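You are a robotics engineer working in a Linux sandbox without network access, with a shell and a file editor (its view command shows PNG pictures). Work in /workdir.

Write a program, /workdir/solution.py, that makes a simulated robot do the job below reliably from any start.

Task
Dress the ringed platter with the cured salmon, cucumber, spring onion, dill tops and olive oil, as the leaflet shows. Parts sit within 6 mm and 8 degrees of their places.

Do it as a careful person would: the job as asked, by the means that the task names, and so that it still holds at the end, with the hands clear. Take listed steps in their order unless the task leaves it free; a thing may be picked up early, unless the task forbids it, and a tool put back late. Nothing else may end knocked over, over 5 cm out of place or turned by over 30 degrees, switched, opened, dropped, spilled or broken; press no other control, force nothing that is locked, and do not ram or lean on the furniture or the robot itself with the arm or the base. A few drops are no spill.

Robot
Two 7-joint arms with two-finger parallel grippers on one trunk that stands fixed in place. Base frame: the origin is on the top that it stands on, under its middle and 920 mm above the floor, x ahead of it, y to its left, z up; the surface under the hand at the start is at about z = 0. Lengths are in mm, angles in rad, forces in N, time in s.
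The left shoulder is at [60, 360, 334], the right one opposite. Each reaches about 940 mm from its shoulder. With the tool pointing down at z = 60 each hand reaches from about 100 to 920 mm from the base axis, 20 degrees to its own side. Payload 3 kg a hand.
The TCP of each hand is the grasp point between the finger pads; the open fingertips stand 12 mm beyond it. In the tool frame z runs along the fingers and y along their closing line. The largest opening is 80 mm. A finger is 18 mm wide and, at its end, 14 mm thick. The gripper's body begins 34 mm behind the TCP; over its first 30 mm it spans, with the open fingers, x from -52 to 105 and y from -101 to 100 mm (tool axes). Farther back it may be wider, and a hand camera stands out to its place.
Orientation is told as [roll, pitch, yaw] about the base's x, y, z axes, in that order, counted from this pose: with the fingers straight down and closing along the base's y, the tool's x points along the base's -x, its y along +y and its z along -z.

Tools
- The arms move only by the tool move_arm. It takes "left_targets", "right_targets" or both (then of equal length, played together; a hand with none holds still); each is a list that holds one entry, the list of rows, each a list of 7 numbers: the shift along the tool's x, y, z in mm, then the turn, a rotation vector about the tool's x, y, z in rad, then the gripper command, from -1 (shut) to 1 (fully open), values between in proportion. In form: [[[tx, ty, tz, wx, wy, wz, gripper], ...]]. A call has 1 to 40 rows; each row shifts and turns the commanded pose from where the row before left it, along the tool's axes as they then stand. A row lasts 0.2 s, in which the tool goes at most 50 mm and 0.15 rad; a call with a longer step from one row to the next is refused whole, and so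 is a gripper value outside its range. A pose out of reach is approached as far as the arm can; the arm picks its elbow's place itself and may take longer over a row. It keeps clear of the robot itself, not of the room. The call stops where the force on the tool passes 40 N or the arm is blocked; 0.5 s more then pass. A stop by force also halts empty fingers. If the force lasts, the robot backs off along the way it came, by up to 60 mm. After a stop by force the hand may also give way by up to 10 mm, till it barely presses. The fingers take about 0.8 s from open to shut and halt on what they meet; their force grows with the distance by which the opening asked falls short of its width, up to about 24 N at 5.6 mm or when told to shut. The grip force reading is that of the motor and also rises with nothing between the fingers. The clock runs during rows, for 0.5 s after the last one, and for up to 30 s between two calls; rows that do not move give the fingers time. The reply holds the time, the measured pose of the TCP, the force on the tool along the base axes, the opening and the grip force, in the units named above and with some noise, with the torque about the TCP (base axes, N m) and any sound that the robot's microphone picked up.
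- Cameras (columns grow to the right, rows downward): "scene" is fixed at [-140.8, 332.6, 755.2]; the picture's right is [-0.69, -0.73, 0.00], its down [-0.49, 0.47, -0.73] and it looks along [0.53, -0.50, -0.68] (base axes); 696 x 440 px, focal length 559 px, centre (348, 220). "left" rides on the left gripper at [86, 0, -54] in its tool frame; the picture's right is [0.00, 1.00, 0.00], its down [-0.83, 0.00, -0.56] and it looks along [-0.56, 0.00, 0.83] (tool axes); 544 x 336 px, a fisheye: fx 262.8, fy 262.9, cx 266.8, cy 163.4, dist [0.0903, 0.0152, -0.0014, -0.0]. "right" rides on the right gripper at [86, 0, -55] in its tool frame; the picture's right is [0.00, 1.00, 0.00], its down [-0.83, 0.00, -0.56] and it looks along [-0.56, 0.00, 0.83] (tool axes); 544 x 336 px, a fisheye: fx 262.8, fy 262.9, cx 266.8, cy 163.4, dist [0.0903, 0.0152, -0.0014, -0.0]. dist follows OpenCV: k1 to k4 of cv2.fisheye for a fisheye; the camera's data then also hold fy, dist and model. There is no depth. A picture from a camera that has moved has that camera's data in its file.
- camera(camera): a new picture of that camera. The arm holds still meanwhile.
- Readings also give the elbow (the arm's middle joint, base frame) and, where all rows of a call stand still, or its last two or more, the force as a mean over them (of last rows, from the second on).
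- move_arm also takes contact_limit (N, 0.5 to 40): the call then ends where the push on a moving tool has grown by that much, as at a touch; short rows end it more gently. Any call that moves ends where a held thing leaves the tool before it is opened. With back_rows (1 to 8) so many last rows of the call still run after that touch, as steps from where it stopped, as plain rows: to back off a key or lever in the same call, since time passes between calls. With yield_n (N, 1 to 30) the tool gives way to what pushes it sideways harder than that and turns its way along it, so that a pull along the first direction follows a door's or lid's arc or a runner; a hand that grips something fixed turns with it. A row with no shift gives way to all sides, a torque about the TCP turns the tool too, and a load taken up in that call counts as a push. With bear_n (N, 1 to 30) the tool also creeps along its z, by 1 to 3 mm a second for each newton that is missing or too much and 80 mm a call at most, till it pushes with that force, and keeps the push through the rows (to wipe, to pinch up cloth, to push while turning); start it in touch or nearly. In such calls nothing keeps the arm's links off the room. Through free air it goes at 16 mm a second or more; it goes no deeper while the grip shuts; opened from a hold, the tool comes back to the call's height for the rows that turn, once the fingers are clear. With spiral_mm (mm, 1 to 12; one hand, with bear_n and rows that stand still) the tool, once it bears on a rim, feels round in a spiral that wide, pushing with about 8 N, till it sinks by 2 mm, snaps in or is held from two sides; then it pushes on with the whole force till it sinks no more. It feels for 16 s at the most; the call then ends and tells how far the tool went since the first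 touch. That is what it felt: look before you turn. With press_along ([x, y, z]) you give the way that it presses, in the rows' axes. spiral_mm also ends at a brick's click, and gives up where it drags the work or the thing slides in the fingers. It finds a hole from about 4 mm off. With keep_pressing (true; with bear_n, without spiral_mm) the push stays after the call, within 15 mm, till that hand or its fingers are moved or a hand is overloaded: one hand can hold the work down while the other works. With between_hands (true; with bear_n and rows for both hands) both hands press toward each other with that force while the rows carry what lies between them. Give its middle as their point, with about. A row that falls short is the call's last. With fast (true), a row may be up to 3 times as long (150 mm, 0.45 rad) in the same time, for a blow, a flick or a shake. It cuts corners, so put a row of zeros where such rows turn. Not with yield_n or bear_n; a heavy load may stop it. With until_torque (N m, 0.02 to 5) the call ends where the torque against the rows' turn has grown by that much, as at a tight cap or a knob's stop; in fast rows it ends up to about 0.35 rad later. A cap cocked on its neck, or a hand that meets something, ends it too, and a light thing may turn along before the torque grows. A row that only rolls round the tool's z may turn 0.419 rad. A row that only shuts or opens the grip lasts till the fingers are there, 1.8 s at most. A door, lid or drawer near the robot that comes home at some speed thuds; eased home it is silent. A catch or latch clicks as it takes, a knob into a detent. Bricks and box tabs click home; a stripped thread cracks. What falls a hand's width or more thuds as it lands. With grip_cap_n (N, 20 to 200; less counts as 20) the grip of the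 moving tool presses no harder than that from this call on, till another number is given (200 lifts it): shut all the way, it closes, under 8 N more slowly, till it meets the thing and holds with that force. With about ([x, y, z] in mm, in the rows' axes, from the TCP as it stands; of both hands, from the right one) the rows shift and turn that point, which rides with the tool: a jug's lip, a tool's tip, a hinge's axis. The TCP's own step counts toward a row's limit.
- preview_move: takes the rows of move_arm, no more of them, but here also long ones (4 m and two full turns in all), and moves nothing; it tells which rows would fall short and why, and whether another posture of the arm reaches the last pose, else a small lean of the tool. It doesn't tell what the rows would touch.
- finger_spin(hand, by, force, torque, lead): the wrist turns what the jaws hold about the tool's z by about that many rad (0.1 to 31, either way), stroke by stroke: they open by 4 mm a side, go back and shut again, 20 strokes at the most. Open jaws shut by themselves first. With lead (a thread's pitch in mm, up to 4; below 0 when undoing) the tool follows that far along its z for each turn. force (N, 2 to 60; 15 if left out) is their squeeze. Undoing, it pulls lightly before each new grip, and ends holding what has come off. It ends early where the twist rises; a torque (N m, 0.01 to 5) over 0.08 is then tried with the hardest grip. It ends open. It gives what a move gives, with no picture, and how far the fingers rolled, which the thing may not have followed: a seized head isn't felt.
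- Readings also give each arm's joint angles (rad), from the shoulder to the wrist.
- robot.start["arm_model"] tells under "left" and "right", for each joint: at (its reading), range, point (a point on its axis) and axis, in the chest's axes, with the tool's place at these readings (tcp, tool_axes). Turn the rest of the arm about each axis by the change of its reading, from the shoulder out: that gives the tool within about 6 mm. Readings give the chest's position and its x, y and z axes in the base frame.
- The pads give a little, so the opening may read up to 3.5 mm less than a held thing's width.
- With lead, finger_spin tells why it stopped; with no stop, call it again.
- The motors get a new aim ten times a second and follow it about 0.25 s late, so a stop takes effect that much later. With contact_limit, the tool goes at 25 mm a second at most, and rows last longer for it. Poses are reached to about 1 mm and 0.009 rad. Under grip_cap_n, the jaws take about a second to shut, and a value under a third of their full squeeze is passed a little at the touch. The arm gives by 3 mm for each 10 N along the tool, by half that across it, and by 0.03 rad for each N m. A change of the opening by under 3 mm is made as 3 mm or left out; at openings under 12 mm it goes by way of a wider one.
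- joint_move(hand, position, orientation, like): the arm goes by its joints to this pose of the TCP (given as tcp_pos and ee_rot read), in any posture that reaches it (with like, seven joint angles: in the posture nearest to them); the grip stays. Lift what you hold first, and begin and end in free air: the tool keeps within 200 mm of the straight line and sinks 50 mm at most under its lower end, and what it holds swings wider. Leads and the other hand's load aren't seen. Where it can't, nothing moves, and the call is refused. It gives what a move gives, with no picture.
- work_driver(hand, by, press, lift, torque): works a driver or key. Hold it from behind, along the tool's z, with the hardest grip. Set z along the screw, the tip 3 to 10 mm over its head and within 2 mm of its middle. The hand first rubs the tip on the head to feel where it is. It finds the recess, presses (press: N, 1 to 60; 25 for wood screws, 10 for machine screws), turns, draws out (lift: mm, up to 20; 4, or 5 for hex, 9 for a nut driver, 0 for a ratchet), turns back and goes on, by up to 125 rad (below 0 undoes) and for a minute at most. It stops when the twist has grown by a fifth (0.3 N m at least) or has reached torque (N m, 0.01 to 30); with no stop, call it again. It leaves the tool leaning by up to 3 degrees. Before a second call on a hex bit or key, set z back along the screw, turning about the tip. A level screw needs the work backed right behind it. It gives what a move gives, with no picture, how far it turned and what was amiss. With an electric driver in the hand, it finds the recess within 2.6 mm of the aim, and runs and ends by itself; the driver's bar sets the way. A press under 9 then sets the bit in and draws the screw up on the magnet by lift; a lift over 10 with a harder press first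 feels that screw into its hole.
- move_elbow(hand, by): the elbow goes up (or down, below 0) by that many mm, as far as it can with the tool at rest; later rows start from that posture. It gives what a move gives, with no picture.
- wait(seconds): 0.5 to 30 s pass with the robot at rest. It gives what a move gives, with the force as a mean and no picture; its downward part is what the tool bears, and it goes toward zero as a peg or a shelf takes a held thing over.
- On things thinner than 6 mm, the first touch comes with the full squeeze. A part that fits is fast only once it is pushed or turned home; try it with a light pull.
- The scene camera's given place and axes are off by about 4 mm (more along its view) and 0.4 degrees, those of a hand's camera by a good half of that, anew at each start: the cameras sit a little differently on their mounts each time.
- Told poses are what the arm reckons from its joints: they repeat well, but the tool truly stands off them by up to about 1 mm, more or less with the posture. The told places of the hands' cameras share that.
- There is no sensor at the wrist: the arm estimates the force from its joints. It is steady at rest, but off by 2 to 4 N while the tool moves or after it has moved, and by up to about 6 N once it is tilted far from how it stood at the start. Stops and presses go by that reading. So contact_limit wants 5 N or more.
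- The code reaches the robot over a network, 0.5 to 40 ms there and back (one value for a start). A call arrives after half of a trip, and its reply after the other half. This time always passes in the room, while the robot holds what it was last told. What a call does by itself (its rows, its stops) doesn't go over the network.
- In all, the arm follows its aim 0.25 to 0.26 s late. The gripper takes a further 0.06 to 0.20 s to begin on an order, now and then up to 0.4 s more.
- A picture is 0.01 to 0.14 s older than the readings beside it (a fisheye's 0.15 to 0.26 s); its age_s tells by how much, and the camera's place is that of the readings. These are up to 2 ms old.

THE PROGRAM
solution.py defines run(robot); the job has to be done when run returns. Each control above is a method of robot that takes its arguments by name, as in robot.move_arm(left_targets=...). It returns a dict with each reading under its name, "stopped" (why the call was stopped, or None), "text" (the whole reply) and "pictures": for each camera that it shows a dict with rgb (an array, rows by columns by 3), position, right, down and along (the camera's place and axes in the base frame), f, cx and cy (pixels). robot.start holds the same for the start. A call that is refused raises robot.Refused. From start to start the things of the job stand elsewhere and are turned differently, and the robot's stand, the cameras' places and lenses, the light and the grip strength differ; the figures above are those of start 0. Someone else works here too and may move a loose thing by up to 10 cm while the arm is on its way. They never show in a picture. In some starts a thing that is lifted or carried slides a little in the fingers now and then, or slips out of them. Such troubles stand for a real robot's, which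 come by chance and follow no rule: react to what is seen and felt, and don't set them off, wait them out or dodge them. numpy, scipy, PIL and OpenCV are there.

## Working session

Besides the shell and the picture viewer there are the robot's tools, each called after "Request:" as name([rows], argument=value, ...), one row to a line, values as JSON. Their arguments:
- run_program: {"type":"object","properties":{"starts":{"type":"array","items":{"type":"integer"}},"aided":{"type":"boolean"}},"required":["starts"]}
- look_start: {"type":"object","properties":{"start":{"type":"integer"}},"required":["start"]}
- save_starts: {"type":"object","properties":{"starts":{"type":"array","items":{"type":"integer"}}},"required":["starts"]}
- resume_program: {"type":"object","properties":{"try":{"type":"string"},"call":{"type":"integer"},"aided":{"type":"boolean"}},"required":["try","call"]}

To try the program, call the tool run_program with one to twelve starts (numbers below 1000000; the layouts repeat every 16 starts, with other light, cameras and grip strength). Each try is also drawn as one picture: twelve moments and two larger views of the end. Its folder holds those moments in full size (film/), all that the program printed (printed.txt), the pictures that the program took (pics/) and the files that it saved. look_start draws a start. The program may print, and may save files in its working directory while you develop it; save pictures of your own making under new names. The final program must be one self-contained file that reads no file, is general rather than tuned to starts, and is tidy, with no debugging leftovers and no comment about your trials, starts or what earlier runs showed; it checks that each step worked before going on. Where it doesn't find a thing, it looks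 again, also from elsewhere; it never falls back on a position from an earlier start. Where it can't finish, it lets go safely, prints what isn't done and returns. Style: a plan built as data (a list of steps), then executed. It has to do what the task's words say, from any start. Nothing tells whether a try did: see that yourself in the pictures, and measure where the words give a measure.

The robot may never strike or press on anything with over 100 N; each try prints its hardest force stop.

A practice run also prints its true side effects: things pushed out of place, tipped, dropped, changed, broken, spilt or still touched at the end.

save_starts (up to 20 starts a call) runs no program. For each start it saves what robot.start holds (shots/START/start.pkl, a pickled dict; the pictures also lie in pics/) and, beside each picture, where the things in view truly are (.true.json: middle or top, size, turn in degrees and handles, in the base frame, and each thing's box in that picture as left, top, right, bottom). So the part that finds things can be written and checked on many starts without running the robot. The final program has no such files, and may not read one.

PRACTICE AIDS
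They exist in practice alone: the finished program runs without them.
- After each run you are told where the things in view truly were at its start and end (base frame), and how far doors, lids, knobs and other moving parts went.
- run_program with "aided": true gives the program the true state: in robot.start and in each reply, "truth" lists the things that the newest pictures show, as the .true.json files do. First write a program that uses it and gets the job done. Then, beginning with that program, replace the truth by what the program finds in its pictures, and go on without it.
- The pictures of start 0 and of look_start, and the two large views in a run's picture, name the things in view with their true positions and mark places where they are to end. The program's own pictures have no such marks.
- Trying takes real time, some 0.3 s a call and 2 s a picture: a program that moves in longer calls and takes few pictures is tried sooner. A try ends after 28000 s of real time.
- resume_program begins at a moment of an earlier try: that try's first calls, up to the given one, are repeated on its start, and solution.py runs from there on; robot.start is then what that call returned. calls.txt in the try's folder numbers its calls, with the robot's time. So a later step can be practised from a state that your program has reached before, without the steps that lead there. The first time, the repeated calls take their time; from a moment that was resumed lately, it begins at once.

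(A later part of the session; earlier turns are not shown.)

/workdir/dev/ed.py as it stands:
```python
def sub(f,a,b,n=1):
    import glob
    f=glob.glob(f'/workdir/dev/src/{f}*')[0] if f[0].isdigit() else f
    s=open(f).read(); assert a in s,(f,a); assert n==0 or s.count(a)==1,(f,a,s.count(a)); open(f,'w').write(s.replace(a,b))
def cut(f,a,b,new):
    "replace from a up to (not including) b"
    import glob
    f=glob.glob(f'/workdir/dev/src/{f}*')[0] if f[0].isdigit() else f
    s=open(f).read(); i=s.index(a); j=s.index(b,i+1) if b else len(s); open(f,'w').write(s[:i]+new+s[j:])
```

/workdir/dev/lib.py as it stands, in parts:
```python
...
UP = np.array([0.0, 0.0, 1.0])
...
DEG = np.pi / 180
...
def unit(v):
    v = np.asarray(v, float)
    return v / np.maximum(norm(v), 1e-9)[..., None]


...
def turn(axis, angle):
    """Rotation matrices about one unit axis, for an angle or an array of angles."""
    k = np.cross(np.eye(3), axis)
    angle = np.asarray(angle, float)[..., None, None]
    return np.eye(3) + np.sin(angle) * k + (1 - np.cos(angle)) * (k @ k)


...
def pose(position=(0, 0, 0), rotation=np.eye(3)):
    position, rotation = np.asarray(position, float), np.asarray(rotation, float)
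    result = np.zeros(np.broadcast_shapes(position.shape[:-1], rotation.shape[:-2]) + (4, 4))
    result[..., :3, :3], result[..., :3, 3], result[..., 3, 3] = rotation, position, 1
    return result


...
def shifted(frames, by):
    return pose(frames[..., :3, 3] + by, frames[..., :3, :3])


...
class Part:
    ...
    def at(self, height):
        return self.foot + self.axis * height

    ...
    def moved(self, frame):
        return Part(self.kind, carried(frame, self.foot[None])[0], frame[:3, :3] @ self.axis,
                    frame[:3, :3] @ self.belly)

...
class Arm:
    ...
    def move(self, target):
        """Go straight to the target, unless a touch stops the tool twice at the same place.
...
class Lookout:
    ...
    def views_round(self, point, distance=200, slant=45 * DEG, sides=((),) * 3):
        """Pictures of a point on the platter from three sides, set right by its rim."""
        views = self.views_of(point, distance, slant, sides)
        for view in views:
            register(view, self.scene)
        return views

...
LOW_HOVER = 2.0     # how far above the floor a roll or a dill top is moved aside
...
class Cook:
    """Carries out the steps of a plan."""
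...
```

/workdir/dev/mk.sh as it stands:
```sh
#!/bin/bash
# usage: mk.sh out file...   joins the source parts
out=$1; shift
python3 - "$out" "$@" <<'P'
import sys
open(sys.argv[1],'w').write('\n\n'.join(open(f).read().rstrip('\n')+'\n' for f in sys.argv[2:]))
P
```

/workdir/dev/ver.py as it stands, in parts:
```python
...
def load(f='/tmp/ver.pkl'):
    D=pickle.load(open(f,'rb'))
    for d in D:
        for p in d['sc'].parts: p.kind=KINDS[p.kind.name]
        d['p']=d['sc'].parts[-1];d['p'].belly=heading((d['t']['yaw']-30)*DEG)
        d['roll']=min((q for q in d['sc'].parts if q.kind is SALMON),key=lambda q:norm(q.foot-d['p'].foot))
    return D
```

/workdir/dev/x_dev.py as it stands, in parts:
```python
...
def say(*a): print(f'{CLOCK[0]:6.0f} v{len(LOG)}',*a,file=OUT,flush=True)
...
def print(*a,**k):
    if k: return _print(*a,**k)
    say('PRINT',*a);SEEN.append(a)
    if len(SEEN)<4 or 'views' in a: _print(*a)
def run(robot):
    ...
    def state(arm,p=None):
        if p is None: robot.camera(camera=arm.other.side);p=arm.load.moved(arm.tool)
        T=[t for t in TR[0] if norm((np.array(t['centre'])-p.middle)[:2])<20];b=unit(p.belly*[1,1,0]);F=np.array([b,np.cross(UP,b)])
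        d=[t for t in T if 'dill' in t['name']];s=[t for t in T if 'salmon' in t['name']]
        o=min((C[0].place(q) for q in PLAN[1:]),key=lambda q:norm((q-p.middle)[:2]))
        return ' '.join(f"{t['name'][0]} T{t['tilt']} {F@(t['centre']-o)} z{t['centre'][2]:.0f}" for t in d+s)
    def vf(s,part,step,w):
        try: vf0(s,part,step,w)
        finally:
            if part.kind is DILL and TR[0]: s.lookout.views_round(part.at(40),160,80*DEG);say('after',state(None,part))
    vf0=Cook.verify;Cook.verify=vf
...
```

```bash
cd /workdir/dev; cat > /tmp/e.py <<'E'
from ed import *
sub('x_dev.py',"s.lookout.views_round(part.at(40),160,80*DEG);say('after',state(None,part))","say('after',state(None,part).replace(' s T',' m%.1f s T'%(part.tilt/DEG)))")
E
PYTHONPATH=. python3 /tmp/e.py; cat > x_back.py <<'E'
def EXTRA(env):
    N=set();sw0=Cook.stand_against_wall
    def sw(s,arm,centred_tool,foot):
        k=env['STEP'][0]
        if k in N: return sw0(s,arm,centred_tool,foot)
        N.add(k);say('FORCED')
        side = turn(UP, 30 * DEG) @ arm.load.moved(centred_tool).belly
        target = pose(foot + 2.8 * side, turn(unit(np.cross(side, UP)), 6*DEG)) @ pose(-foot) @ centred_tool
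        for shift in (LOW_HOVER * UP, -1.5 * UP): arm.move(shifted(target, shift))
    Cook.stand_against_wall=sw
E
./mk.sh lib.py src/*.py; OMP_NUM_THREADS=1 timeout 500 python3 sim.py 22 | tail -5; ./mk.sh ../solution.py src/*.py x_dev.py x_back.py
```

```text
== 22
  stopover dill top [ 524.8 -268.     9.9] [0.1 1.  0.2] right 9.2 w34.8
355/60/70 355/60/110 298/60/60 355/60/100 298/60/120 298/60/60 298/60/120 269/60/78 326/60/50 298/60/50 298/60/120 355/60/60 298/60/120
5s9 2s12 5s11 3s11 2s9 2s9 3s9 14s10 9s10 4s9 2s9 7s11 2s10 8s22 4s18 3s16 way 213
```

Request:
run_program(starts=[175,176,177,178,179,180,181,182,184,185,186,187], aided=true)

```text
start 175: the program ran to its end; ended at 2860 s after 2147 calls; force stops 0; side effects: none; picture: runs/059_start175/film.png
truly, at the start (base frame, mm): ringed platter middle [350.0, -120.0, 7.0], turned -90.0 degrees; cucumber cup middle [212.0, 159.0, 21.0], turned -90.0 degrees; salmon roll middle [489.0, -283.0, 15.0], turned -1.0 degrees; dill top middle [593.0, 116.0, 6.0], turned 75.0 degrees; cucumber ribbon curl middle [280.0, 130.0, 22.0], turned -177.0 degrees; spring onion brush middle [498.0, 138.0, 37.0], turned -89.0 degrees; cucumber cup middle [386.0, 153.0, 13.0], turned 90.0 degrees; salmon roll middle [260.0, -343.0, 23.0], turned -169.0 degrees; dill top middle [397.0, 70.0, 6.0], turned 69.0 degrees; cucumber ribbon curl middle [180.0, -173.0, 14.0], turned 61.0 degrees; spring onion brush middle [499.0, 74.0, 37.0], turned -89.0 degrees; cucumber cup middle [187.0, 45.0, 21.0], turned 44.0 degrees; salmon roll middle [444.0, -300.0, 15.0], turned 175.0 degrees; dill top middle [525.0, -221.0, 6.0], turned -118.0 degrees; cucumber ribbon curl middle [312.0, 47.0, 20.0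], turned -11.0 degrees; spring onion brush middle [501.0, 10.0, 37.0], turned -89.0 degrees
truly, at the end (base frame, mm): ringed platter middle [350.0, -120.0, 7.0], turned -90.0 degrees; cucumber cup middle [319.0, -179.0, 22.0], turned -123.0 degrees; salmon roll middle [417.0, -119.0, 33.0], turned 39.0 degrees; dill top middle [314.0, -60.0, 54.0], turned 52.0 degrees; cucumber ribbon curl middle [383.0, -178.0, 23.0], turned 118.0 degrees; spring onion brush middle [383.0, -177.0, 41.0], turned -96.0 degrees; cucumber cup middle [419.0, -119.0, 22.0], turned 58.0 degrees; salmon roll middle [320.0, -178.0, 33.0], turned 85.0 degrees; dill top middle [412.0, -121.0, 54.0], turned -138.0 degrees; cucumber ribbon curl middle [281.0, -122.0, 23.0], turned -100.0 degrees; spring onion brush middle [281.0, -122.0, 41.0], turned -83.0 degrees; cucumber cup middle [315.0, -58.0, 22.0], turned 30.0 degrees; salmon roll middle [314.0, -59.0, 33.0], turned -166.0 degrees; dill top middle [411.0, -165.0, 40.0], turned -11.0 degrees; cucumber ribbon curl middle [384.0, -61.0, 23.0], turned 48.0 degrees; spring onion brush middle [384.0, -62.0, 41.0], turned -87.0 degrees
the dill top on ring 1: it has shifted in the fingers
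the dill top on ring 1: it does not sit in its place
the dill top on ring 1: it has slipped out of the fingers
455 views 3234 s

start 176: the program ran to its end; ended at 2024 s after 1594 calls; force stops 0; side effects: none; picture: runs/059_start176/film.png
truly, at the start (base frame, mm): ringed platter middle [350.0, -220.0, 7.0], turned -90.0 degrees; cucumber cup middle [212.0, 59.0, 21.0], turned -90.0 degrees; salmon roll middle [254.0, -463.0, 23.0], turned -114.0 degrees; dill top middle [574.0, 72.0, 6.0], turned 127.0 degrees; cucumber ribbon curl middle [411.0, 10.0, 14.0], turned 14.0 degrees; spring onion brush middle [495.0, 38.0, 37.0], turned -90.0 degrees; cucumber cup middle [322.0, -66.0, 17.0], turned -176.0 degrees; salmon roll middle [186.0, -335.0, 14.0], turned 8.0 degrees; dill top middle [501.0, -139.0, 6.0], turned 79.0 degrees; cucumber ribbon curl middle [193.0, -112.0, 19.0], turned 158.0 degrees; spring onion brush middle [495.0, -26.0, 37.0], turned -90.0 degrees; cucumber cup middle [181.0, -247.0, 13.0], turned 95.0 degrees; salmon roll middle [469.0, -391.0, 15.0], turned 18.0 degrees; dill top middle [493.0, -328.0, 6.0], turned 35.0 degrees; cucumber ribbon curl middle [345.0, -1.0, 14.0], turned 5.0 degrees; spring onion brush middle [495.0, -90.0, 37.0], turned -90.0 degrees
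truly, at the end (base frame, mm): ringed platter middle [350.0, -220.0, 7.0], turned -90.0 degrees; cucumber cup middle [318.0, -278.0, 22.0], turned 21.0 degrees; salmon roll middle [318.0, -277.0, 33.0], turned -62.0 degrees; dill top middle [318.0, -274.0, 54.0], turned -160.0 degrees; cucumber ribbon curl middle [384.0, -279.0, 23.0], turned -8.0 degrees; spring onion brush middle [384.0, -279.0, 41.0], turned -108.0 degrees; cucumber cup middle [420.0, -220.0, 22.0], turned 111.0 degrees; salmon roll middle [317.0, -163.0, 33.0], turned -180.0 degrees; dill top middle [418.0, -224.0, 54.0], turned -89.0 degrees; cucumber ribbon curl middle [282.0, -220.0, 23.0], turned -108.0 degrees; spring onion brush middle [282.0, -221.0, 41.0], turned 50.0 degrees; cucumber cup middle [318.0, -161.0, 22.0], turned -110.0 degrees; salmon roll middle [418.0, -221.0, 33.0], turned 27.0 degrees; dill top middle [314.0, -159.0, 54.0], turned 156.0 degrees; cucumber ribbon curl middle [384.0, -161.0, 23.0], turned -36.0 degrees; spring onion brush middle [384.0, -161.0, 41.0], turned -84.0 degrees
the dill top on ring 1: it does not sit in its place
the dill top on ring 3: it does not sit in its place
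the dill top on ring 3: it has slipped out of the fingers
289 views 2166 s

start 177: the program ran to its end; ended at 1668 s after 1296 calls; force stops 0; side effects: none; picture: runs/059_start177/film.png
truly, at the start (base frame, mm): ringed platter middle [350.0, -120.0, 7.0], turned -90.0 degrees; cucumber cup middle [175.0, -95.0, 13.0], turned -100.0 degrees; salmon roll middle [248.0, -438.0, 15.0], turned 76.0 degrees; dill top middle [548.0, 189.0, 6.0], turned 168.0 degrees; cucumber ribbon curl middle [273.0, 159.0, 22.0], turned -90.0 degrees; spring onion brush middle [495.0, 138.0, 37.0], turned -90.0 degrees; cucumber cup middle [190.0, 149.0, 21.0], turned -101.0 degrees; salmon roll middle [203.0, -200.0, 15.0], turned -179.0 degrees; dill top middle [393.0, 139.0, 6.0], turned 6.0 degrees; cucumber ribbon curl middle [337.0, 94.0, 14.0], turned -174.0 degrees; spring onion brush middle [495.0, 74.0, 37.0], turned -90.0 degrees; cucumber cup middle [420.0, 41.0, 13.0], turned -56.0 degrees; salmon roll middle [242.0, -323.0, 23.0], turned -83.0 degrees; dill top middle [512.0, -203.0, 6.0], turned -102.0 degrees; cucumber ribbon curl middle [378.0, -281.0, 22.0], turned 80.0 degrees; spring onion brush middle [495.0, 10.0, 37.0], turned -90.0 degrees
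truly, at the end (base frame, mm): ringed platter middle [350.0, -120.0, 7.0], turned -90.0 degrees; cucumber cup middle [314.0, -59.0, 22.0], turned 28.0 degrees; salmon roll middle [316.0, -181.0, 33.0], turned 112.0 degrees; dill top middle [317.0, -182.0, 54.0], turned -83.0 degrees; cucumber ribbon curl middle [384.0, -178.0, 23.0], turned -145.0 degrees; spring onion brush middle [384.0, -178.0, 41.0], turned -113.0 degrees; cucumber cup middle [317.0, -180.0, 22.0], turned -133.0 degrees; salmon roll middle [419.0, -121.0, 33.0], turned -151.0 degrees; dill top middle [309.0, -54.0, 53.0], turned -169.0 degrees; cucumber ribbon curl middle [384.0, -61.0, 23.0], turned -172.0 degrees; spring onion brush middle [282.0, -119.0, 41.0], turned -105.0 degrees; cucumber cup middle [420.0, -120.0, 22.0], turned -70.0 degrees; salmon roll middle [313.0, -60.0, 33.0], turned -65.0 degrees; dill top middle [418.0, -119.0, 54.0], turned -120.0 degrees; cucumber ribbon curl middle [281.0, -120.0, 23.0], turned 69.0 degrees; spring onion brush middle [385.0, -60.0, 41.0], turned -83.0 degrees
the dill top on ring 3: it does not sit in its place
the dill top on ring 3: the fingers found nothing to hold
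the dill top on ring 3: it stopped 17 mm above its seat
252 views 1836 s

start 178: the program ran to its end; ended at 1971 s after 1505 calls; force stops 0; side effects: none; picture: runs/059_start178/film.png
truly, at the start (base frame, mm): ringed platter middle [350.0, -70.0, 7.0], turned -90.0 degrees; cucumber cup middle [212.0, 209.0, 21.0], turned -90.0 degrees; salmon roll middle [175.0, -121.0, 15.0], turned 57.0 degrees; dill top middle [621.0, 189.0, 6.0], turned -107.0 degrees; cucumber ribbon curl middle [189.0, -42.0, 14.0], turned 118.0 degrees; spring onion brush middle [477.0, 207.0, 37.0], turned -88.0 degrees; cucumber cup middle [380.0, 193.0, 13.0], turned -138.0 degrees; salmon roll middle [413.0, -228.0, 14.0], turned -81.0 degrees; dill top middle [504.0, -18.0, 6.0], turned 155.0 degrees; cucumber ribbon curl middle [273.0, 145.0, 22.0], turned -20.0 degrees; spring onion brush middle [479.0, 143.0, 37.0], turned -88.0 degrees; cucumber cup middle [212.0, 81.0, 21.0], turned -40.0 degrees; salmon roll middle [495.0, -94.0, 15.0], turned 44.0 degrees; dill top middle [504.0, -151.0, 6.0], turned -12.0 degrees; cucumber ribbon curl middle [273.0, 81.0, 22.0], turned 50.0 degrees; spring onion brush middle [481.0, 79.0, 37.0], turned -88.0 degrees
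truly, at the end (base frame, mm): ringed platter middle [350.0, -70.0, 7.0], turned -90.0 degrees; cucumber cup middle [318.0, -13.0, 22.0], turned -104.0 degrees; salmon roll middle [319.0, -14.0, 33.0], turned 133.0 degrees; dill top middle [317.0, -124.0, 54.0], turned 96.0 degrees; cucumber ribbon curl middle [282.0, -70.0, 23.0], turned 90.0 degrees; spring onion brush middle [385.0, -130.0, 41.0], turned -107.0 degrees; cucumber cup middle [318.0, -128.0, 22.0], turned -163.0 degrees; salmon roll middle [317.0, -128.0, 33.0], turned 161.0 degrees; dill top middle [412.0, -73.0, 54.0], turned -136.0 degrees; cucumber ribbon curl middle [385.0, -130.0, 23.0], turned -95.0 degrees; spring onion brush middle [282.0, -71.0, 41.0], turned -119.0 degrees; cucumber cup middle [419.0, -72.0, 22.0], turned -78.0 degrees; salmon roll middle [418.0, -73.0, 33.0], turned 42.0 degrees; dill top middle [318.0, -12.0, 54.0], turned -140.0 degrees; cucumber ribbon curl middle [384.0, -12.0, 23.0], turned 37.0 degrees; spring onion brush middle [385.0, -13.0, 41.0], turned -105.0 degrees
the dill top on ring 1: it does not sit in its place
the dill top on ring 5: it does not sit in its place
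282 views 2033 s

start 179: the program ran to its end; ended at 2119 s after 1613 calls; force stops 0; side effects: none; picture: runs/059_start179/film.png
truly, at the start (base frame, mm): ringed platter middle [346.0, -125.0, 7.0], turned -90.0 degrees; cucumber cup middle [424.0, 61.0, 13.0], turned 153.0 degrees; salmon roll middle [481.0, -317.0, 15.0], turned -171.0 degrees; dill top middle [588.0, 167.0, 6.0], turned -166.0 degrees; cucumber ribbon curl middle [432.0, 153.0, 14.0], turned -95.0 degrees; spring onion brush middle [495.0, 138.0, 37.0], turned -90.0 degrees; cucumber cup middle [212.0, 95.0, 21.0], turned -65.0 degrees; salmon roll middle [235.0, -407.0, 23.0], turned 20.0 degrees; dill top middle [359.0, 98.0, 6.0], turned -152.0 degrees; cucumber ribbon curl middle [313.0, 158.0, 19.0], turned -178.0 degrees; spring onion brush middle [495.0, 74.0, 37.0], turned -90.0 degrees; cucumber cup middle [212.0, 31.0, 21.0], turned -40.0 degrees; salmon roll middle [316.0, -367.0, 23.0], turned -130.0 degrees; dill top middle [356.0, 30.0, 6.0], turned -147.0 degrees; cucumber ribbon curl middle [175.0, -90.0, 14.0], turned -85.0 degrees; spring onion brush middle [495.0, 10.0, 37.0], turned -90.0 degrees
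truly, at the end (base frame, mm): ringed platter middle [346.0, -125.0, 7.0], turned -90.0 degrees; cucumber cup middle [416.0, -125.0, 22.0], turned 168.0 degrees; salmon roll middle [415.0, -125.0, 33.0], turned -170.0 degrees; dill top middle [311.0, -188.0, 54.0], turned -84.0 degrees; cucumber ribbon curl middle [381.0, -183.0, 23.0], turned -106.0 degrees; spring onion brush middle [380.0, -184.0, 41.0], turned -106.0 degrees; cucumber cup middle [312.0, -184.0, 22.0], turned 76.0 degrees; salmon roll middle [311.0, -184.0, 33.0], turned 45.0 degrees; dill top middle [309.0, -69.0, 54.0], turned -146.0 degrees; cucumber ribbon curl middle [278.0, -125.0, 23.0], turned 84.0 degrees; spring onion brush middle [278.0, -125.0, 41.0], turned -103.0 degrees; cucumber cup middle [315.0, -67.0, 22.0], turned -34.0 degrees; salmon roll middle [314.0, -69.0, 33.0], turned 156.0 degrees; dill top middle [419.0, -122.0, 54.0], turned 62.0 degrees; cucumber ribbon curl middle [380.0, -67.0, 23.0], turned -139.0 degrees; spring onion brush middle [380.0, -66.0, 41.0], turned -75.0 degrees
the dill top on ring 1: it does not sit in its place
the dill top on ring 3: it does not sit in its place
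the dill top on ring 5: it does not sit in its place
319 views 2381 s

start 180: the program ran to its end; ended at 2641 s after 2012 calls; force stops 0; side effects: none; picture: runs/059_start180/film.png
truly, at the start (base frame, mm): ringed platter middle [350.0, -120.0, 7.0], turned -90.0 degrees; cucumber cup middle [212.0, 159.0, 21.0], turned -90.0 degrees; salmon roll middle [172.0, -257.0, 15.0], turned -176.0 degrees; dill top middle [630.0, 136.0, 6.0], turned -85.0 degrees; cucumber ribbon curl middle [379.0, 66.0, 14.0], turned -179.0 degrees; spring onion brush middle [495.0, 138.0, 37.0], turned -90.0 degrees; cucumber cup middle [212.0, 95.0, 21.0], turned -65.0 degrees; salmon roll middle [184.0, -403.0, 15.0], turned 93.0 degrees; dill top middle [518.0, -60.0, 6.0], turned 107.0 degrees; cucumber ribbon curl middle [189.0, -140.0, 14.0], turned -68.0 degrees; spring onion brush middle [495.0, 74.0, 37.0], turned -90.0 degrees; cucumber cup middle [183.0, 3.0, 21.0], turned -160.0 degrees; salmon roll middle [271.0, -439.0, 15.0], turned 116.0 degrees; dill top middle [442.0, 192.0, 6.0], turned -34.0 degrees; cucumber ribbon curl middle [311.0, 50.0, 20.0], turned -58.0 degrees; spring onion brush middle [495.0, 10.0, 37.0], turned -90.0 degrees
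truly, at the end (base frame, mm): ringed platter middle [350.0, -120.0, 7.0], turned -90.0 degrees; cucumber cup middle [316.0, -176.0, 22.0], turned -134.0 degrees; salmon roll middle [420.0, -121.0, 33.0], turned -30.0 degrees; dill top middle [308.0, -185.0, 48.0], turned -121.0 degrees; cucumber ribbon curl middle [383.0, -61.0, 23.0], turned -170.0 degrees; spring onion brush middle [385.0, -176.0, 41.0], turned -93.0 degrees; cucumber cup middle [319.0, -60.0, 22.0], turned -55.0 degrees; salmon roll middle [315.0, -178.0, 37.0], turned 83.0 degrees; dill top middle [423.0, -120.0, 54.0], turned 34.0 degrees; cucumber ribbon curl middle [281.0, -120.0, 23.0], turned 141.0 degrees; spring onion brush middle [281.0, -120.0, 41.0], turned -79.0 degrees; cucumber cup middle [420.0, -120.0, 22.0], turned 115.0 degrees; salmon roll middle [317.0, -60.0, 33.0], turned 14.0 degrees; dill top middle [312.0, -65.0, 53.0], turned -99.0 degrees; cucumber ribbon curl middle [384.0, -177.0, 23.0], turned 131.0 degrees; spring onion brush middle [383.0, -61.0, 41.0], turned -84.0 degrees
the salmon roll on ring 3: the right arm refused a move: it found no way there; nothing moved
the dill top on ring 1: it does not sit in its place
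the dill top on ring 3: it has slipped out of the fingers
397 views 2685 s

start 181: the program ran to its end; ended at 2065 s after 1609 calls; force stops 0; side effects: none; picture: runs/059_start181/film.png
truly, at the start (base frame, mm): ringed platter middle [350.0, -120.0, 7.0], turned -90.0 degrees; cucumber cup middle [364.0, 144.0, 13.0], turned 175.0 degrees; salmon roll middle [179.0, -99.0, 15.0], turned 8.0 degrees; dill top middle [428.0, 149.0, 6.0], turned -105.0 degrees; cucumber ribbon curl middle [409.0, 71.0, 14.0], turned 41.0 degrees; spring onion brush middle [495.0, 138.0, 37.0], turned -90.0 degrees; cucumber cup middle [191.0, 129.0, 21.0], turned 127.0 degrees; salmon roll middle [176.0, -186.0, 15.0], turned -40.0 degrees; dill top middle [591.0, 118.0, 6.0], turned 120.0 degrees; cucumber ribbon curl middle [273.0, 95.0, 22.0], turned -20.0 degrees; spring onion brush middle [495.0, 74.0, 37.0], turned -90.0 degrees; cucumber cup middle [212.0, 31.0, 21.0], turned -40.0 degrees; salmon roll middle [514.0, -209.0, 15.0], turned 169.0 degrees; dill top middle [443.0, -309.0, 6.0], turned -94.0 degrees; cucumber ribbon curl middle [273.0, 31.0, 22.0], turned 50.0 degrees; spring onion brush middle [495.0, 10.0, 37.0], turned -90.0 degrees
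truly, at the end (base frame, mm): ringed platter middle [350.0, -120.0, 7.0], turned -90.0 degrees; cucumber cup middle [318.0, -61.0, 22.0], turned -142.0 degrees; salmon roll middle [317.0, -62.0, 33.0], turned 160.0 degrees; dill top middle [313.0, -64.0, 54.0], turned -131.0 degrees; cucumber ribbon curl middle [384.0, -61.0, 23.0], turned 78.0 degrees; spring onion brush middle [384.0, -178.0, 41.0], turned -114.0 degrees; cucumber cup middle [319.0, -180.0, 22.0], turned 61.0 degrees; salmon roll middle [319.0, -179.0, 33.0], turned -21.0 degrees; dill top middle [328.0, -124.0, 41.0], turned -68.0 degrees; cucumber ribbon curl middle [384.0, -179.0, 23.0], turned -83.0 degrees; spring onion brush middle [284.0, -120.0, 41.0], turned -112.0 degrees; cucumber cup middle [418.0, -122.0, 22.0], turned -128.0 degrees; salmon roll middle [416.0, -123.0, 33.0], turned -167.0 degrees; dill top middle [411.0, -120.0, 54.0], turned 179.0 degrees; cucumber ribbon curl middle [283.0, -121.0, 23.0], turned 27.0 degrees; spring onion brush middle [384.0, -62.0, 41.0], turned -105.0 degrees
the dill top on ring 1: it does not sit in its place
the dill top on ring 3: it does not sit in its place
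the dill top on ring 5: it does not sit in its place
354 views 2178 s

start 182: the program ran to its end; ended at 1989 s after 1492 calls; force stops 0; side effects: none; picture: runs/059_start182/film.png
truly, at the start (base frame, mm): ringed platter middle [350.0, -320.0, 7.0], turned -90.0 degrees; cucumber cup middle [193.0, -296.0, 13.0], turned -80.0 degrees; salmon roll middle [304.0, -565.0, 23.0], turned 128.0 degrees; dill top middle [425.0, -144.0, 6.0], turned -48.0 degrees; cucumber ribbon curl middle [357.0, -138.0, 14.0], turned -79.0 degrees; spring onion brush middle [509.0, -48.0, 37.0], turned -89.0 degrees; cucumber cup middle [173.0, -83.0, 19.0], turned 103.0 degrees; salmon roll middle [186.0, -406.0, 15.0], turned -117.0 degrees; dill top middle [433.0, -51.0, 6.0], turned 95.0 degrees; cucumber ribbon curl middle [342.0, -58.0, 14.0], turned 106.0 degrees; spring onion brush middle [510.0, -112.0, 37.0], turned -89.0 degrees; cucumber cup middle [174.0, -162.0, 20.0], turned -74.0 degrees; salmon roll middle [495.0, -596.0, 15.0], turned -75.0 degrees; dill top middle [527.0, -269.0, 6.0], turned 154.0 degrees; cucumber ribbon curl middle [273.0, -169.0, 22.0], turned 50.0 degrees; spring onion brush middle [511.0, -176.0, 37.0], turned -89.0 degrees
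truly, at the end (base frame, mm): ringed platter middle [350.0, -320.0, 7.0], turned -90.0 degrees; cucumber cup middle [420.0, -320.0, 22.0], turned -133.0 degrees; salmon roll middle [316.0, -261.0, 33.0], turned 52.0 degrees; dill top middle [315.0, -263.0, 54.0], turned -116.0 degrees; cucumber ribbon curl middle [384.0, -262.0, 23.0], turned -111.0 degrees; spring onion brush middle [385.0, -379.0, 41.0], turned -114.0 degrees; cucumber cup middle [319.0, -378.0, 22.0], turned 112.0 degrees; salmon roll middle [418.0, -320.0, 33.0], turned -41.0 degrees; dill top middle [315.0, -380.0, 54.0], turned -147.0 degrees; cucumber ribbon curl middle [384.0, -378.0, 23.0], turned 87.0 degrees; spring onion brush middle [282.0, -321.0, 41.0], turned -123.0 degrees; cucumber cup middle [317.0, -261.0, 22.0], turned -83.0 degrees; salmon roll middle [320.0, -380.0, 33.0], turned 175.0 degrees; dill top middle [418.0, -322.0, 54.0], turned -127.0 degrees; cucumber ribbon curl middle [282.0, -320.0, 23.0], turned 3.0 degrees; spring onion brush middle [385.0, -261.0, 41.0], turned -91.0 degrees
the dill top on ring 1: it does not sit in its place
the dill top on ring 3: it does not sit in its place
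the dill top on ring 5: it does not sit in its place
279 views 2224 s

start 184: the program ran to its end; ended at 1717 s after 1351 calls; force stops 0; side effects: none; picture: runs/059_start184/film.png
truly, at the start (base frame, mm): ringed platter middle [350.0, -170.0, 7.0], turned -90.0 degrees; cucumber cup middle [203.0, 76.0, 21.0], turned 11.0 degrees; salmon roll middle [191.0, -461.0, 19.0], turned -120.0 degrees; dill top middle [512.0, -97.0, 6.0], turned 22.0 degrees; cucumber ribbon curl middle [620.0, 89.0, 14.0], turned 120.0 degrees; spring onion brush middle [498.0, 112.0, 37.0], turned -88.0 degrees; cucumber cup middle [425.0, -1.0, 13.0], turned 41.0 degrees; salmon roll middle [510.0, -307.0, 15.0], turned 73.0 degrees; dill top middle [391.0, 90.0, 6.0], turned 115.0 degrees; cucumber ribbon curl middle [304.0, 36.0, 22.0], turned -94.0 degrees; spring onion brush middle [500.0, 48.0, 37.0], turned -88.0 degrees; cucumber cup middle [175.0, -147.0, 13.0], turned -26.0 degrees; salmon roll middle [454.0, -426.0, 15.0], turned 60.0 degrees; dill top middle [501.0, -185.0, 6.0], turned -20.0 degrees; cucumber ribbon curl middle [188.0, -270.0, 14.0], turned -155.0 degrees; spring onion brush middle [503.0, -16.0, 37.0], turned -88.0 degrees
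truly, at the end (base frame, mm): ringed platter middle [350.0, -170.0, 7.0], turned -90.0 degrees; cucumber cup middle [318.0, -111.0, 22.0], turned -75.0 degrees; salmon roll middle [317.0, -228.0, 33.0], turned -150.0 degrees; dill top middle [312.0, -112.0, 54.0], turned -154.0 degrees; cucumber ribbon curl middle [385.0, -229.0, 23.0], turned 46.0 degrees; spring onion brush middle [386.0, -229.0, 41.0], turned -120.0 degrees; cucumber cup middle [420.0, -171.0, 22.0], turned 34.0 degrees; salmon roll middle [419.0, -170.0, 33.0], turned 94.0 degrees; dill top middle [317.0, -226.0, 54.0], turned -150.0 degrees; cucumber ribbon curl middle [383.0, -111.0, 23.0], turned -105.0 degrees; spring onion brush middle [283.0, -171.0, 41.0], turned 40.0 degrees; cucumber cup middle [318.0, -229.0, 22.0], turned 69.0 degrees; salmon roll middle [317.0, -112.0, 33.0], turned 92.0 degrees; dill top middle [420.0, -170.0, 54.0], turned -58.0 degrees; cucumber ribbon curl middle [282.0, -171.0, 23.0], turned -28.0 degrees; spring onion brush middle [383.0, -111.0, 41.0], turned -69.0 degrees
the cucumber cup on ring 3: the fingers found nothing to hold
the dill top on ring 1: it does not sit in its place
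the dill top on ring 1: it has slipped out of the fingers
259 views 1843 s

start 185: the program ran to its end; ended at 2952 s after 2334 calls; force stops 0; side effects: none; picture: runs/059_start185/film.png
truly, at the start (base frame, mm): ringed platter middle [350.0, -220.0, 7.0], turned -90.0 degrees; cucumber cup middle [212.0, 59.0, 21.0], turned -90.0 degrees; salmon roll middle [510.0, -367.0, 15.0], turned -37.0 degrees; dill top middle [598.0, 102.0, 6.0], turned 103.0 degrees; cucumber ribbon curl middle [389.0, -32.0, 14.0], turned 86.0 degrees; spring onion brush middle [495.0, 38.0, 37.0], turned -90.0 degrees; cucumber cup middle [176.0, -227.0, 13.0], turned -109.0 degrees; salmon roll middle [191.0, -299.0, 15.0], turned -73.0 degrees; dill top middle [466.0, 70.0, 22.0], turned 31.0 degrees; cucumber ribbon curl middle [313.0, -13.0, 19.0], turned 60.0 degrees; spring onion brush middle [495.0, -26.0, 37.0], turned -90.0 degrees; cucumber cup middle [212.0, -69.0, 21.0], turned -40.0 degrees; salmon roll middle [277.0, -538.0, 14.0], turned -179.0 degrees; dill top middle [596.0, 14.0, 6.0], turned -180.0 degrees; cucumber ribbon curl middle [516.0, -184.0, 14.0], turned 109.0 degrees; spring onion brush middle [495.0, -90.0, 37.0], turned -90.0 degrees
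truly, at the end (base frame, mm): ringed platter middle [350.0, -220.0, 7.0], turned -90.0 degrees; cucumber cup middle [314.0, -282.0, 22.0], turned 34.0 degrees; salmon roll middle [416.0, -217.0, 33.0], turned -21.0 degrees; dill top middle [315.0, -163.0, 54.0], turned -61.0 degrees; cucumber ribbon curl middle [384.0, -161.0, 23.0], turned 54.0 degrees; spring onion brush middle [383.0, -278.0, 41.0], turned -126.0 degrees; cucumber cup middle [415.0, -219.0, 22.0], turned 80.0 degrees; salmon roll middle [313.0, -283.0, 33.0], turned -43.0 degrees; dill top middle [417.0, -214.0, 54.0], turned -171.0 degrees; cucumber ribbon curl middle [283.0, -221.0, 23.0], turned 59.0 degrees; spring onion brush middle [283.0, -221.0, 41.0], turned 59.0 degrees; cucumber cup middle [316.0, -158.0, 22.0], turned -36.0 degrees; salmon roll middle [314.0, -158.0, 33.0], turned 44.0 degrees; dill top middle [317.0, -285.0, 54.0], turned -28.0 degrees; cucumber ribbon curl middle [384.0, -278.0, 23.0], turned 141.0 degrees; spring onion brush middle [384.0, -162.0, 41.0], turned -73.0 degrees
the salmon roll on ring 3: the fingers met something on their way to the salmon roll
the salmon roll on ring 5: the salmon roll is not where it was
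the dill top on ring 1: it does not sit in its place
397 views 3085 s

start 186: the program ran to its end; ended at 3117 s after 2449 calls; force stops 0; side effects: none; picture: runs/059_start186/film.png
truly, at the start (base frame, mm): ringed platter middle [350.0, -120.0, 7.0], turned -90.0 degrees; cucumber cup middle [269.0, 145.0, 21.0], turned 144.0 degrees; salmon roll middle [500.0, -215.0, 15.0], turned -93.0 degrees; dill top middle [624.0, 143.0, 6.0], turned -67.0 degrees; cucumber ribbon curl middle [348.0, 132.0, 14.0], turned 114.0 degrees; spring onion brush middle [506.0, 143.0, 37.0], turned -88.0 degrees; cucumber cup middle [168.0, 8.0, 18.0], turned 116.0 degrees; salmon roll middle [354.0, -317.0, 23.0], turned 174.0 degrees; dill top middle [418.0, 125.0, 6.0], turned 13.0 degrees; cucumber ribbon curl middle [516.0, -99.0, 14.0], turned 142.0 degrees; spring onion brush middle [509.0, 79.0, 37.0], turned -88.0 degrees; cucumber cup middle [186.0, -146.0, 13.0], turned -37.0 degrees; salmon roll middle [490.0, -288.0, 15.0], turned -11.0 degrees; dill top middle [403.0, 64.0, 6.0], turned -83.0 degrees; cucumber ribbon curl middle [271.0, 55.0, 22.0], turned 34.0 degrees; spring onion brush middle [511.0, 15.0, 37.0], turned -88.0 degrees
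truly, at the end (base frame, mm): ringed platter middle [350.0, -121.0, 7.0], turned -91.0 degrees; cucumber cup middle [316.0, -180.0, 22.0], turned 101.0 degrees; salmon roll middle [417.0, -123.0, 33.0], turned -82.0 degrees; dill top middle [315.0, -179.0, 54.0], turned 75.0 degrees; cucumber ribbon curl middle [383.0, -180.0, 23.0], turned 66.0 degrees; spring onion brush middle [383.0, -180.0, 41.0], turned -98.0 degrees; cucumber cup middle [316.0, -63.0, 22.0], turned 118.0 degrees; salmon roll middle [315.0, -61.0, 33.0], turned -118.0 degrees; dill top middle [413.0, -127.0, 53.0], turned -104.0 degrees; cucumber ribbon curl middle [384.0, -63.0, 23.0], turned 168.0 degrees; spring onion brush middle [281.0, -120.0, 41.0], turned -86.0 degrees; cucumber cup middle [418.0, -125.0, 22.0], turned 69.0 degrees; salmon roll middle [315.0, -178.0, 33.0], turned -3.0 degrees; dill top middle [319.0, -66.0, 53.0], turned -25.0 degrees; cucumber ribbon curl middle [282.0, -121.0, 23.0], turned -10.0 degrees; spring onion brush middle [384.0, -62.0, 41.0], turned -74.0 degrees
the dill top on ring 1: it does not sit in its place
the dill top on ring 1: it has slipped out of the fingers
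the dill top on ring 1: it does not sit in its place
438 views 3331 s

start 187: the program ran to its end; ended at 2870 s after 2179 calls; force stops 0; side effects: none; picture: runs/059_start187/film.png
truly, at the start (base frame, mm): ringed platter middle [350.0, -220.0, 7.0], turned -90.0 degrees; cucumber cup middle [196.0, 31.0, 21.0], turned -169.0 degrees; salmon roll middle [350.0, -542.0, 14.0], turned 3.0 degrees; dill top middle [573.0, 15.0, 6.0], turned 115.0 degrees; cucumber ribbon curl middle [353.0, 33.0, 14.0], turned -81.0 degrees; spring onion brush middle [495.0, 38.0, 37.0], turned -90.0 degrees; cucumber cup middle [276.0, 9.0, 21.0], turned 79.0 degrees; salmon roll middle [171.0, -457.0, 15.0], turned 14.0 degrees; dill top middle [440.0, -62.0, 6.0], turned 118.0 degrees; cucumber ribbon curl middle [200.0, -157.0, 14.0], turned 91.0 degrees; spring onion brush middle [495.0, -26.0, 37.0], turned -90.0 degrees; cucumber cup middle [362.0, -41.0, 13.0], turned 128.0 degrees; salmon roll middle [462.0, -452.0, 15.0], turned -171.0 degrees; dill top middle [423.0, 42.0, 6.0], turned 20.0 degrees; cucumber ribbon curl middle [273.0, -69.0, 22.0], turned 50.0 degrees; spring onion brush middle [495.0, -90.0, 37.0], turned -90.0 degrees
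truly, at the end (base frame, mm): ringed platter middle [350.0, -220.0, 7.0], turned -90.0 degrees; cucumber cup middle [314.0, -281.0, 22.0], turned -31.0 degrees; salmon roll middle [314.0, -281.0, 33.0], turned 102.0 degrees; dill top middle [353.0, -267.0, 51.0], turned -69.0 degrees; cucumber ribbon curl middle [384.0, -279.0, 23.0], turned -149.0 degrees; spring onion brush middle [384.0, -279.0, 41.0], turned -86.0 degrees; cucumber cup middle [318.0, -153.0, 25.0], turned 25.0 degrees; salmon roll middle [317.0, -156.0, 36.0], turned 115.0 degrees; dill top middle [420.0, -217.0, 54.0], turned 87.0 degrees; cucumber ribbon curl middle [282.0, -220.0, 23.0], turned 122.0 degrees; spring onion brush middle [283.0, -219.0, 41.0], turned 50.0 degrees; cucumber cup middle [420.0, -220.0, 22.0], turned 94.0 degrees; salmon roll middle [420.0, -220.0, 33.0], turned -139.0 degrees; dill top middle [314.0, -160.0, 56.0], turned -177.0 degrees; cucumber ribbon curl middle [385.0, -161.0, 23.0], turned 56.0 degrees; spring onion brush middle [386.0, -161.0, 41.0], turned -79.0 degrees
the dill top on ring 1: it does not sit in its place
the dill top on ring 3: it does not sit in its place
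the dill top on ring 3: it has slipped out of the fingers
408 views 3045 s
```

```bash
cd /workdir/dev; cat > s5.py <<'E'
"compact event string of the dill steps"
import re,glob,sys
for f in sorted(glob.glob(f'/workdir/runs/{sys.argv[1]}*/dev.txt')):
    on=False;out=[];last=None;sq=''
    for l in open(f):
        l=re.sub(r' +',' ',l).replace('[ ','[').replace(' ]',']');v=l.split()[1] if len(l.split())>1 else ''
        if ' == ' in l:
            on='dill' in l
            if on and l[-2]!=last: out.append('\n  #'+l[-2]);last=l[-2]
            if not on and last: out.append('\n  #'+l.split('== the')[1].strip())
        if not on: continue
        if m:=re.search(r'squeeze ask (\S+) gap (\S+) F (\S+)',l): sq=f'{float(m[2]):.0f}/{float(m[3]):.0f}';continue
        if sq: out.append(sq);sq=''
        if m:=re.search(r'plan (\w)\w+ (\w{4})\w* cost \S+ lean (\S+) axis (\S+) h (\S+)',l): out.append(f"{v}:{'S' if m[2]=='Seat' else 'o'}{m[3]},{m[4]}")
        if 'FORCED' in l: out.append('F')
        if m:=re.search(r'PRINT.*?: (.*)',l): out.append('<'+next((k for k in ('slipped','shifted','not sit','nothing','stopped','no hand','left the','not where','met some','cannot set','to be seen') if k in m[1]),m[1][:30])+'>')
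        if m:=re.search(r'after (.*)',l): out.append('=>'+re.sub(r'\[.*?\] z\d+','',m[1].split(' s T')[0]).replace('d T','T').replace('  ',' '))
    print(f.split('/')[-2],' '.join(out).replace(' <not sit>','!'))
E
python3 s5.py 059
```

```text
059_start175 
  #1 v165:S25,-54 30/3 <shifted> F =>T9 m12.1! v187:S8,-6 30/3 <slipped> v207:S24,-54 30/6 <shifted> <shifted> =>T4 m3.2 
  #3 v235:o-16,-90 26/3 v239:S37,-42 30/3 F =>T9 m10.3! v255:S5,-6 24/2 <slipped> <no hand> <no hand> v284:o40,-93 <met some> v291:o32,-102 27/3 v295:S38,-42 28/3 <stopped> v313:o27,-67 26/0 26/3 v317:o0,-103 30/3 v321:S32,-48 28/3 =>T9 m3.1 
  #5 <to be seen> <to be seen> <to be seen> <to be seen> <to be seen> <to be seen> <to be seen> <to be seen> <to be seen> <the dill top on ring 5>
059_start176 
  #1 v178:o-0,-76 27/6 v182:S36,-42 30/3 F =>T8 m9.6! v198:S4,-6 30/3 =>T2 m1.5 
  #3 v214:o-0,-78 31/5 v218:S42,-36 31/1 30/6 F =>T9 m9.4! v234:S21,12 30/1 30/3 <slipped> v256:o6,65 22/6 v260:S42,-36 24/4 =>T4 m5.5 
  #5 v276:S36,-42 30/6 F =>T6 m6.1
059_start177 
  #1 v164:S24,-54 29/5 F =>T9 m6.8 
  #3 v180:S37,-42 31/1 30/3 F =>T6 m10.4! v196:S5,-6 28/0 <nothing> v206:S36,-42 30/6 <stopped> 
  #5 <no hand> v235:o24,-70 25/6 v239:S35,-42 26/6 F =>T9 m5.1
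059_start178 
  #1 v192:o-0,-74 26/4 v196:S36,-42 30/4 F =>T9 m9.6! v212:S3,-6 30/4 =>T6 m1.0 
  #3 v228:o8,83 32/3 v232:S36,-42 30/4 F =>T6 m6.3 
  #5 v248:o-8,66 26/3 v252:S42,-36 31/2 F =>T7 m7.4! v268:S-2,6 30/4 =>T9 m0.8
059_start179 
  #1 v164:S25,-54 30/8 F =>T6 m9.6! v180:S4,-6 30/4 =>T2 m0.4 
  #3 v196:S37,-42 30/4 F =>T7 m6.4! v212:S12,6 30/4 =>T1 m0.8 
  #5 v228:S31,-48 30/5 F =>T7 m9.0! v244:S26,18 27/3 <slipped> <slipped> <no hand> <no hand> <no hand> <no hand> v302:o10,75 30/2 29/4 v306:S34,-42 27/2 27/4 =>T8 m6.8
059_start180 
  #1 v167:o-0,-78 29/2 v171:S42,-36 30/2 30/2 F =>T9 m10.7! v187:S5,-6 30/2 28/18 30/2 =>T1 m1.2 
  #3 v203:o0,76 27/8 <slipped> v219:o0,78 30/4 v223:S48,-30 31/2 31/1 30/3 F =>T9 m10.0! v239:S4,-6 31/2 31/2 31/2 =>T9 m3.1 
  #5 v256:o-24,-97 33/2 <slipped> v282:o-8,-82 32/1 32/1 32/1 32/2 v286:S36,-42 30/2 31/1 F =>T8 m10.8! v302:S23,12 29/4 <slipped> <to be seen> <to be seen> <to be seen> <to be seen> <to be seen> <to be seen> <the dill top on ring 5>
059_start181 
  #1 v164:S30,-48 30/5 F =>T6 m9.3! v180:S4,-6 30/2 =>T8 m1.7 
  #3 v196:S35,-42 30/5 F =>T9 m7.8! v212:S5,-6 30/3 =>T6 m2.4 
  #5 v228:S37,-42 30/2 F =>T6 m7.9! v244:S-4,6 30/3 <slipped> <to be seen> <to be seen> <to be seen> <to be seen> <to be seen> <to be seen> <to be seen> <the dill top on ring 5>
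059_start182 
  #1 v166:o24,97 26/6 v170:S41,-36 29/6 F =>T9 m9.1! v186:S15,6 30/6 =>T4 m5.2 
  #3 v202:S30,-48 31/1 31/3 F =>T9 m10.5! v218:S23,12 29/6 =>T8 m6.8 
  #5 v234:S30,-48 30/3 F =>T9 m9.6! v250:S16,6 30/6 =>T1 m3.9! v266:S-10,-12 29/3 =>T2 m0.9
059_start184 
  #1 v173:o0,74 32/2 v177:S42,-36 30/3 F =>T9 m10.9! v193:S5,-6 30/3 <slipped> 
  #3 v205:o-0,-76 32/3 v209:S48,-30 30/5 F =>T7 m8.3! v225:S13,6 30/3 <stopped> =>T2 m3.8 
  #5 v246:S35,-42 30/5 F =>T6 m6.1
059_start185 
  #1 v181:o8,-103 26/2 v185:S24,-54 33/2 32/3 F =>T8 m9.0! v201:S15,6 22/2 <slipped> v223:o-8,96 30/2 v227:o0,83 29/2 v231:S28,-54 27/3 =>T9 m8.8! v247:S14,6 29/2 <slipped> v270:o16,-106 30/3 v274:S33,-48 28/2 =>T9 m8.2! v290:S-2,6 26/2 =>T8 m1.8 
  #3 v307:S35,-42 30/3 F =>T9 m7.7! v323:S20,12 25/2 <shifted> <slipped> v350:S35,-42 30/4 =>T1 m2.6 
  #5 v376:o-8,98 28/3 v380:o0,-103 31/2 v384:S26,-54 28/2 F =>T9 m6.2
059_start186 
  #1 v164:o0,79 31/3 v168:S36,-42 30/3 F =>T6 m7.2! v184:S13,6 30/3 <slipped> v204:o-0,104 28/6 v208:S26,-54 24/4 =>T9 m8.0! v224:S2,-6 27/3 <slipped> v240:S36,-42 30/3 <slipped> v256:o8,-100 33/3 v260:S50,-30 24/2 =>T7 m6.9 
  #3 v276:o27,-94 26/3 v280:S36,-42 29/7 F =>T9 m9.1! v296:S14,6 29/7 =>T7 m7.5! v312:S4,12 30/2 30/3 =>T6 m10.3! v328:S14,6 28/4 =>T9 m10.4! v344:S14,6 28/5 =>T9 m9.5! v361:S9,18 28/7 =>T6 m7.9! 
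  #5 v383:o-16,-90 32/3 v387:S29,-48 30/3 F =>T9 m8.8! v403:S15,6 29/7 <stopped> =>T9 m9.5! v425:S22,12 30/3 =>T9 m4.6
059_start187 
  #1 v172:o-0,-74 26/3 v176:S23,-54 30/5 F =>T9 m8.5! v192:S14,6 30/3 =>T9 m0.4 
  #3 v208:o0,77 31/5 v212:S42,-36 30/2 F =>T7 m8.9! v228:S21,12 23/4 <slipped> 
  #5 v241:S42,-36 30/2 <slipped> v258:o-11,-90 3/4 v262:o0,-104 30/5 v266:S26,-54 28/3 F =>T9 m6.9! v282:S13,6 24/5 =>T8 m4.3! v299:S10,6 24/5 <slipped> v326:o-8,-87 23/6 v330:S26,-54 28/3 =>T8 m7.4! v347:S-10,-18 26/3 <slipped> <to be seen> <to be seen> <to be seen> <the dill top on ring 5>
```

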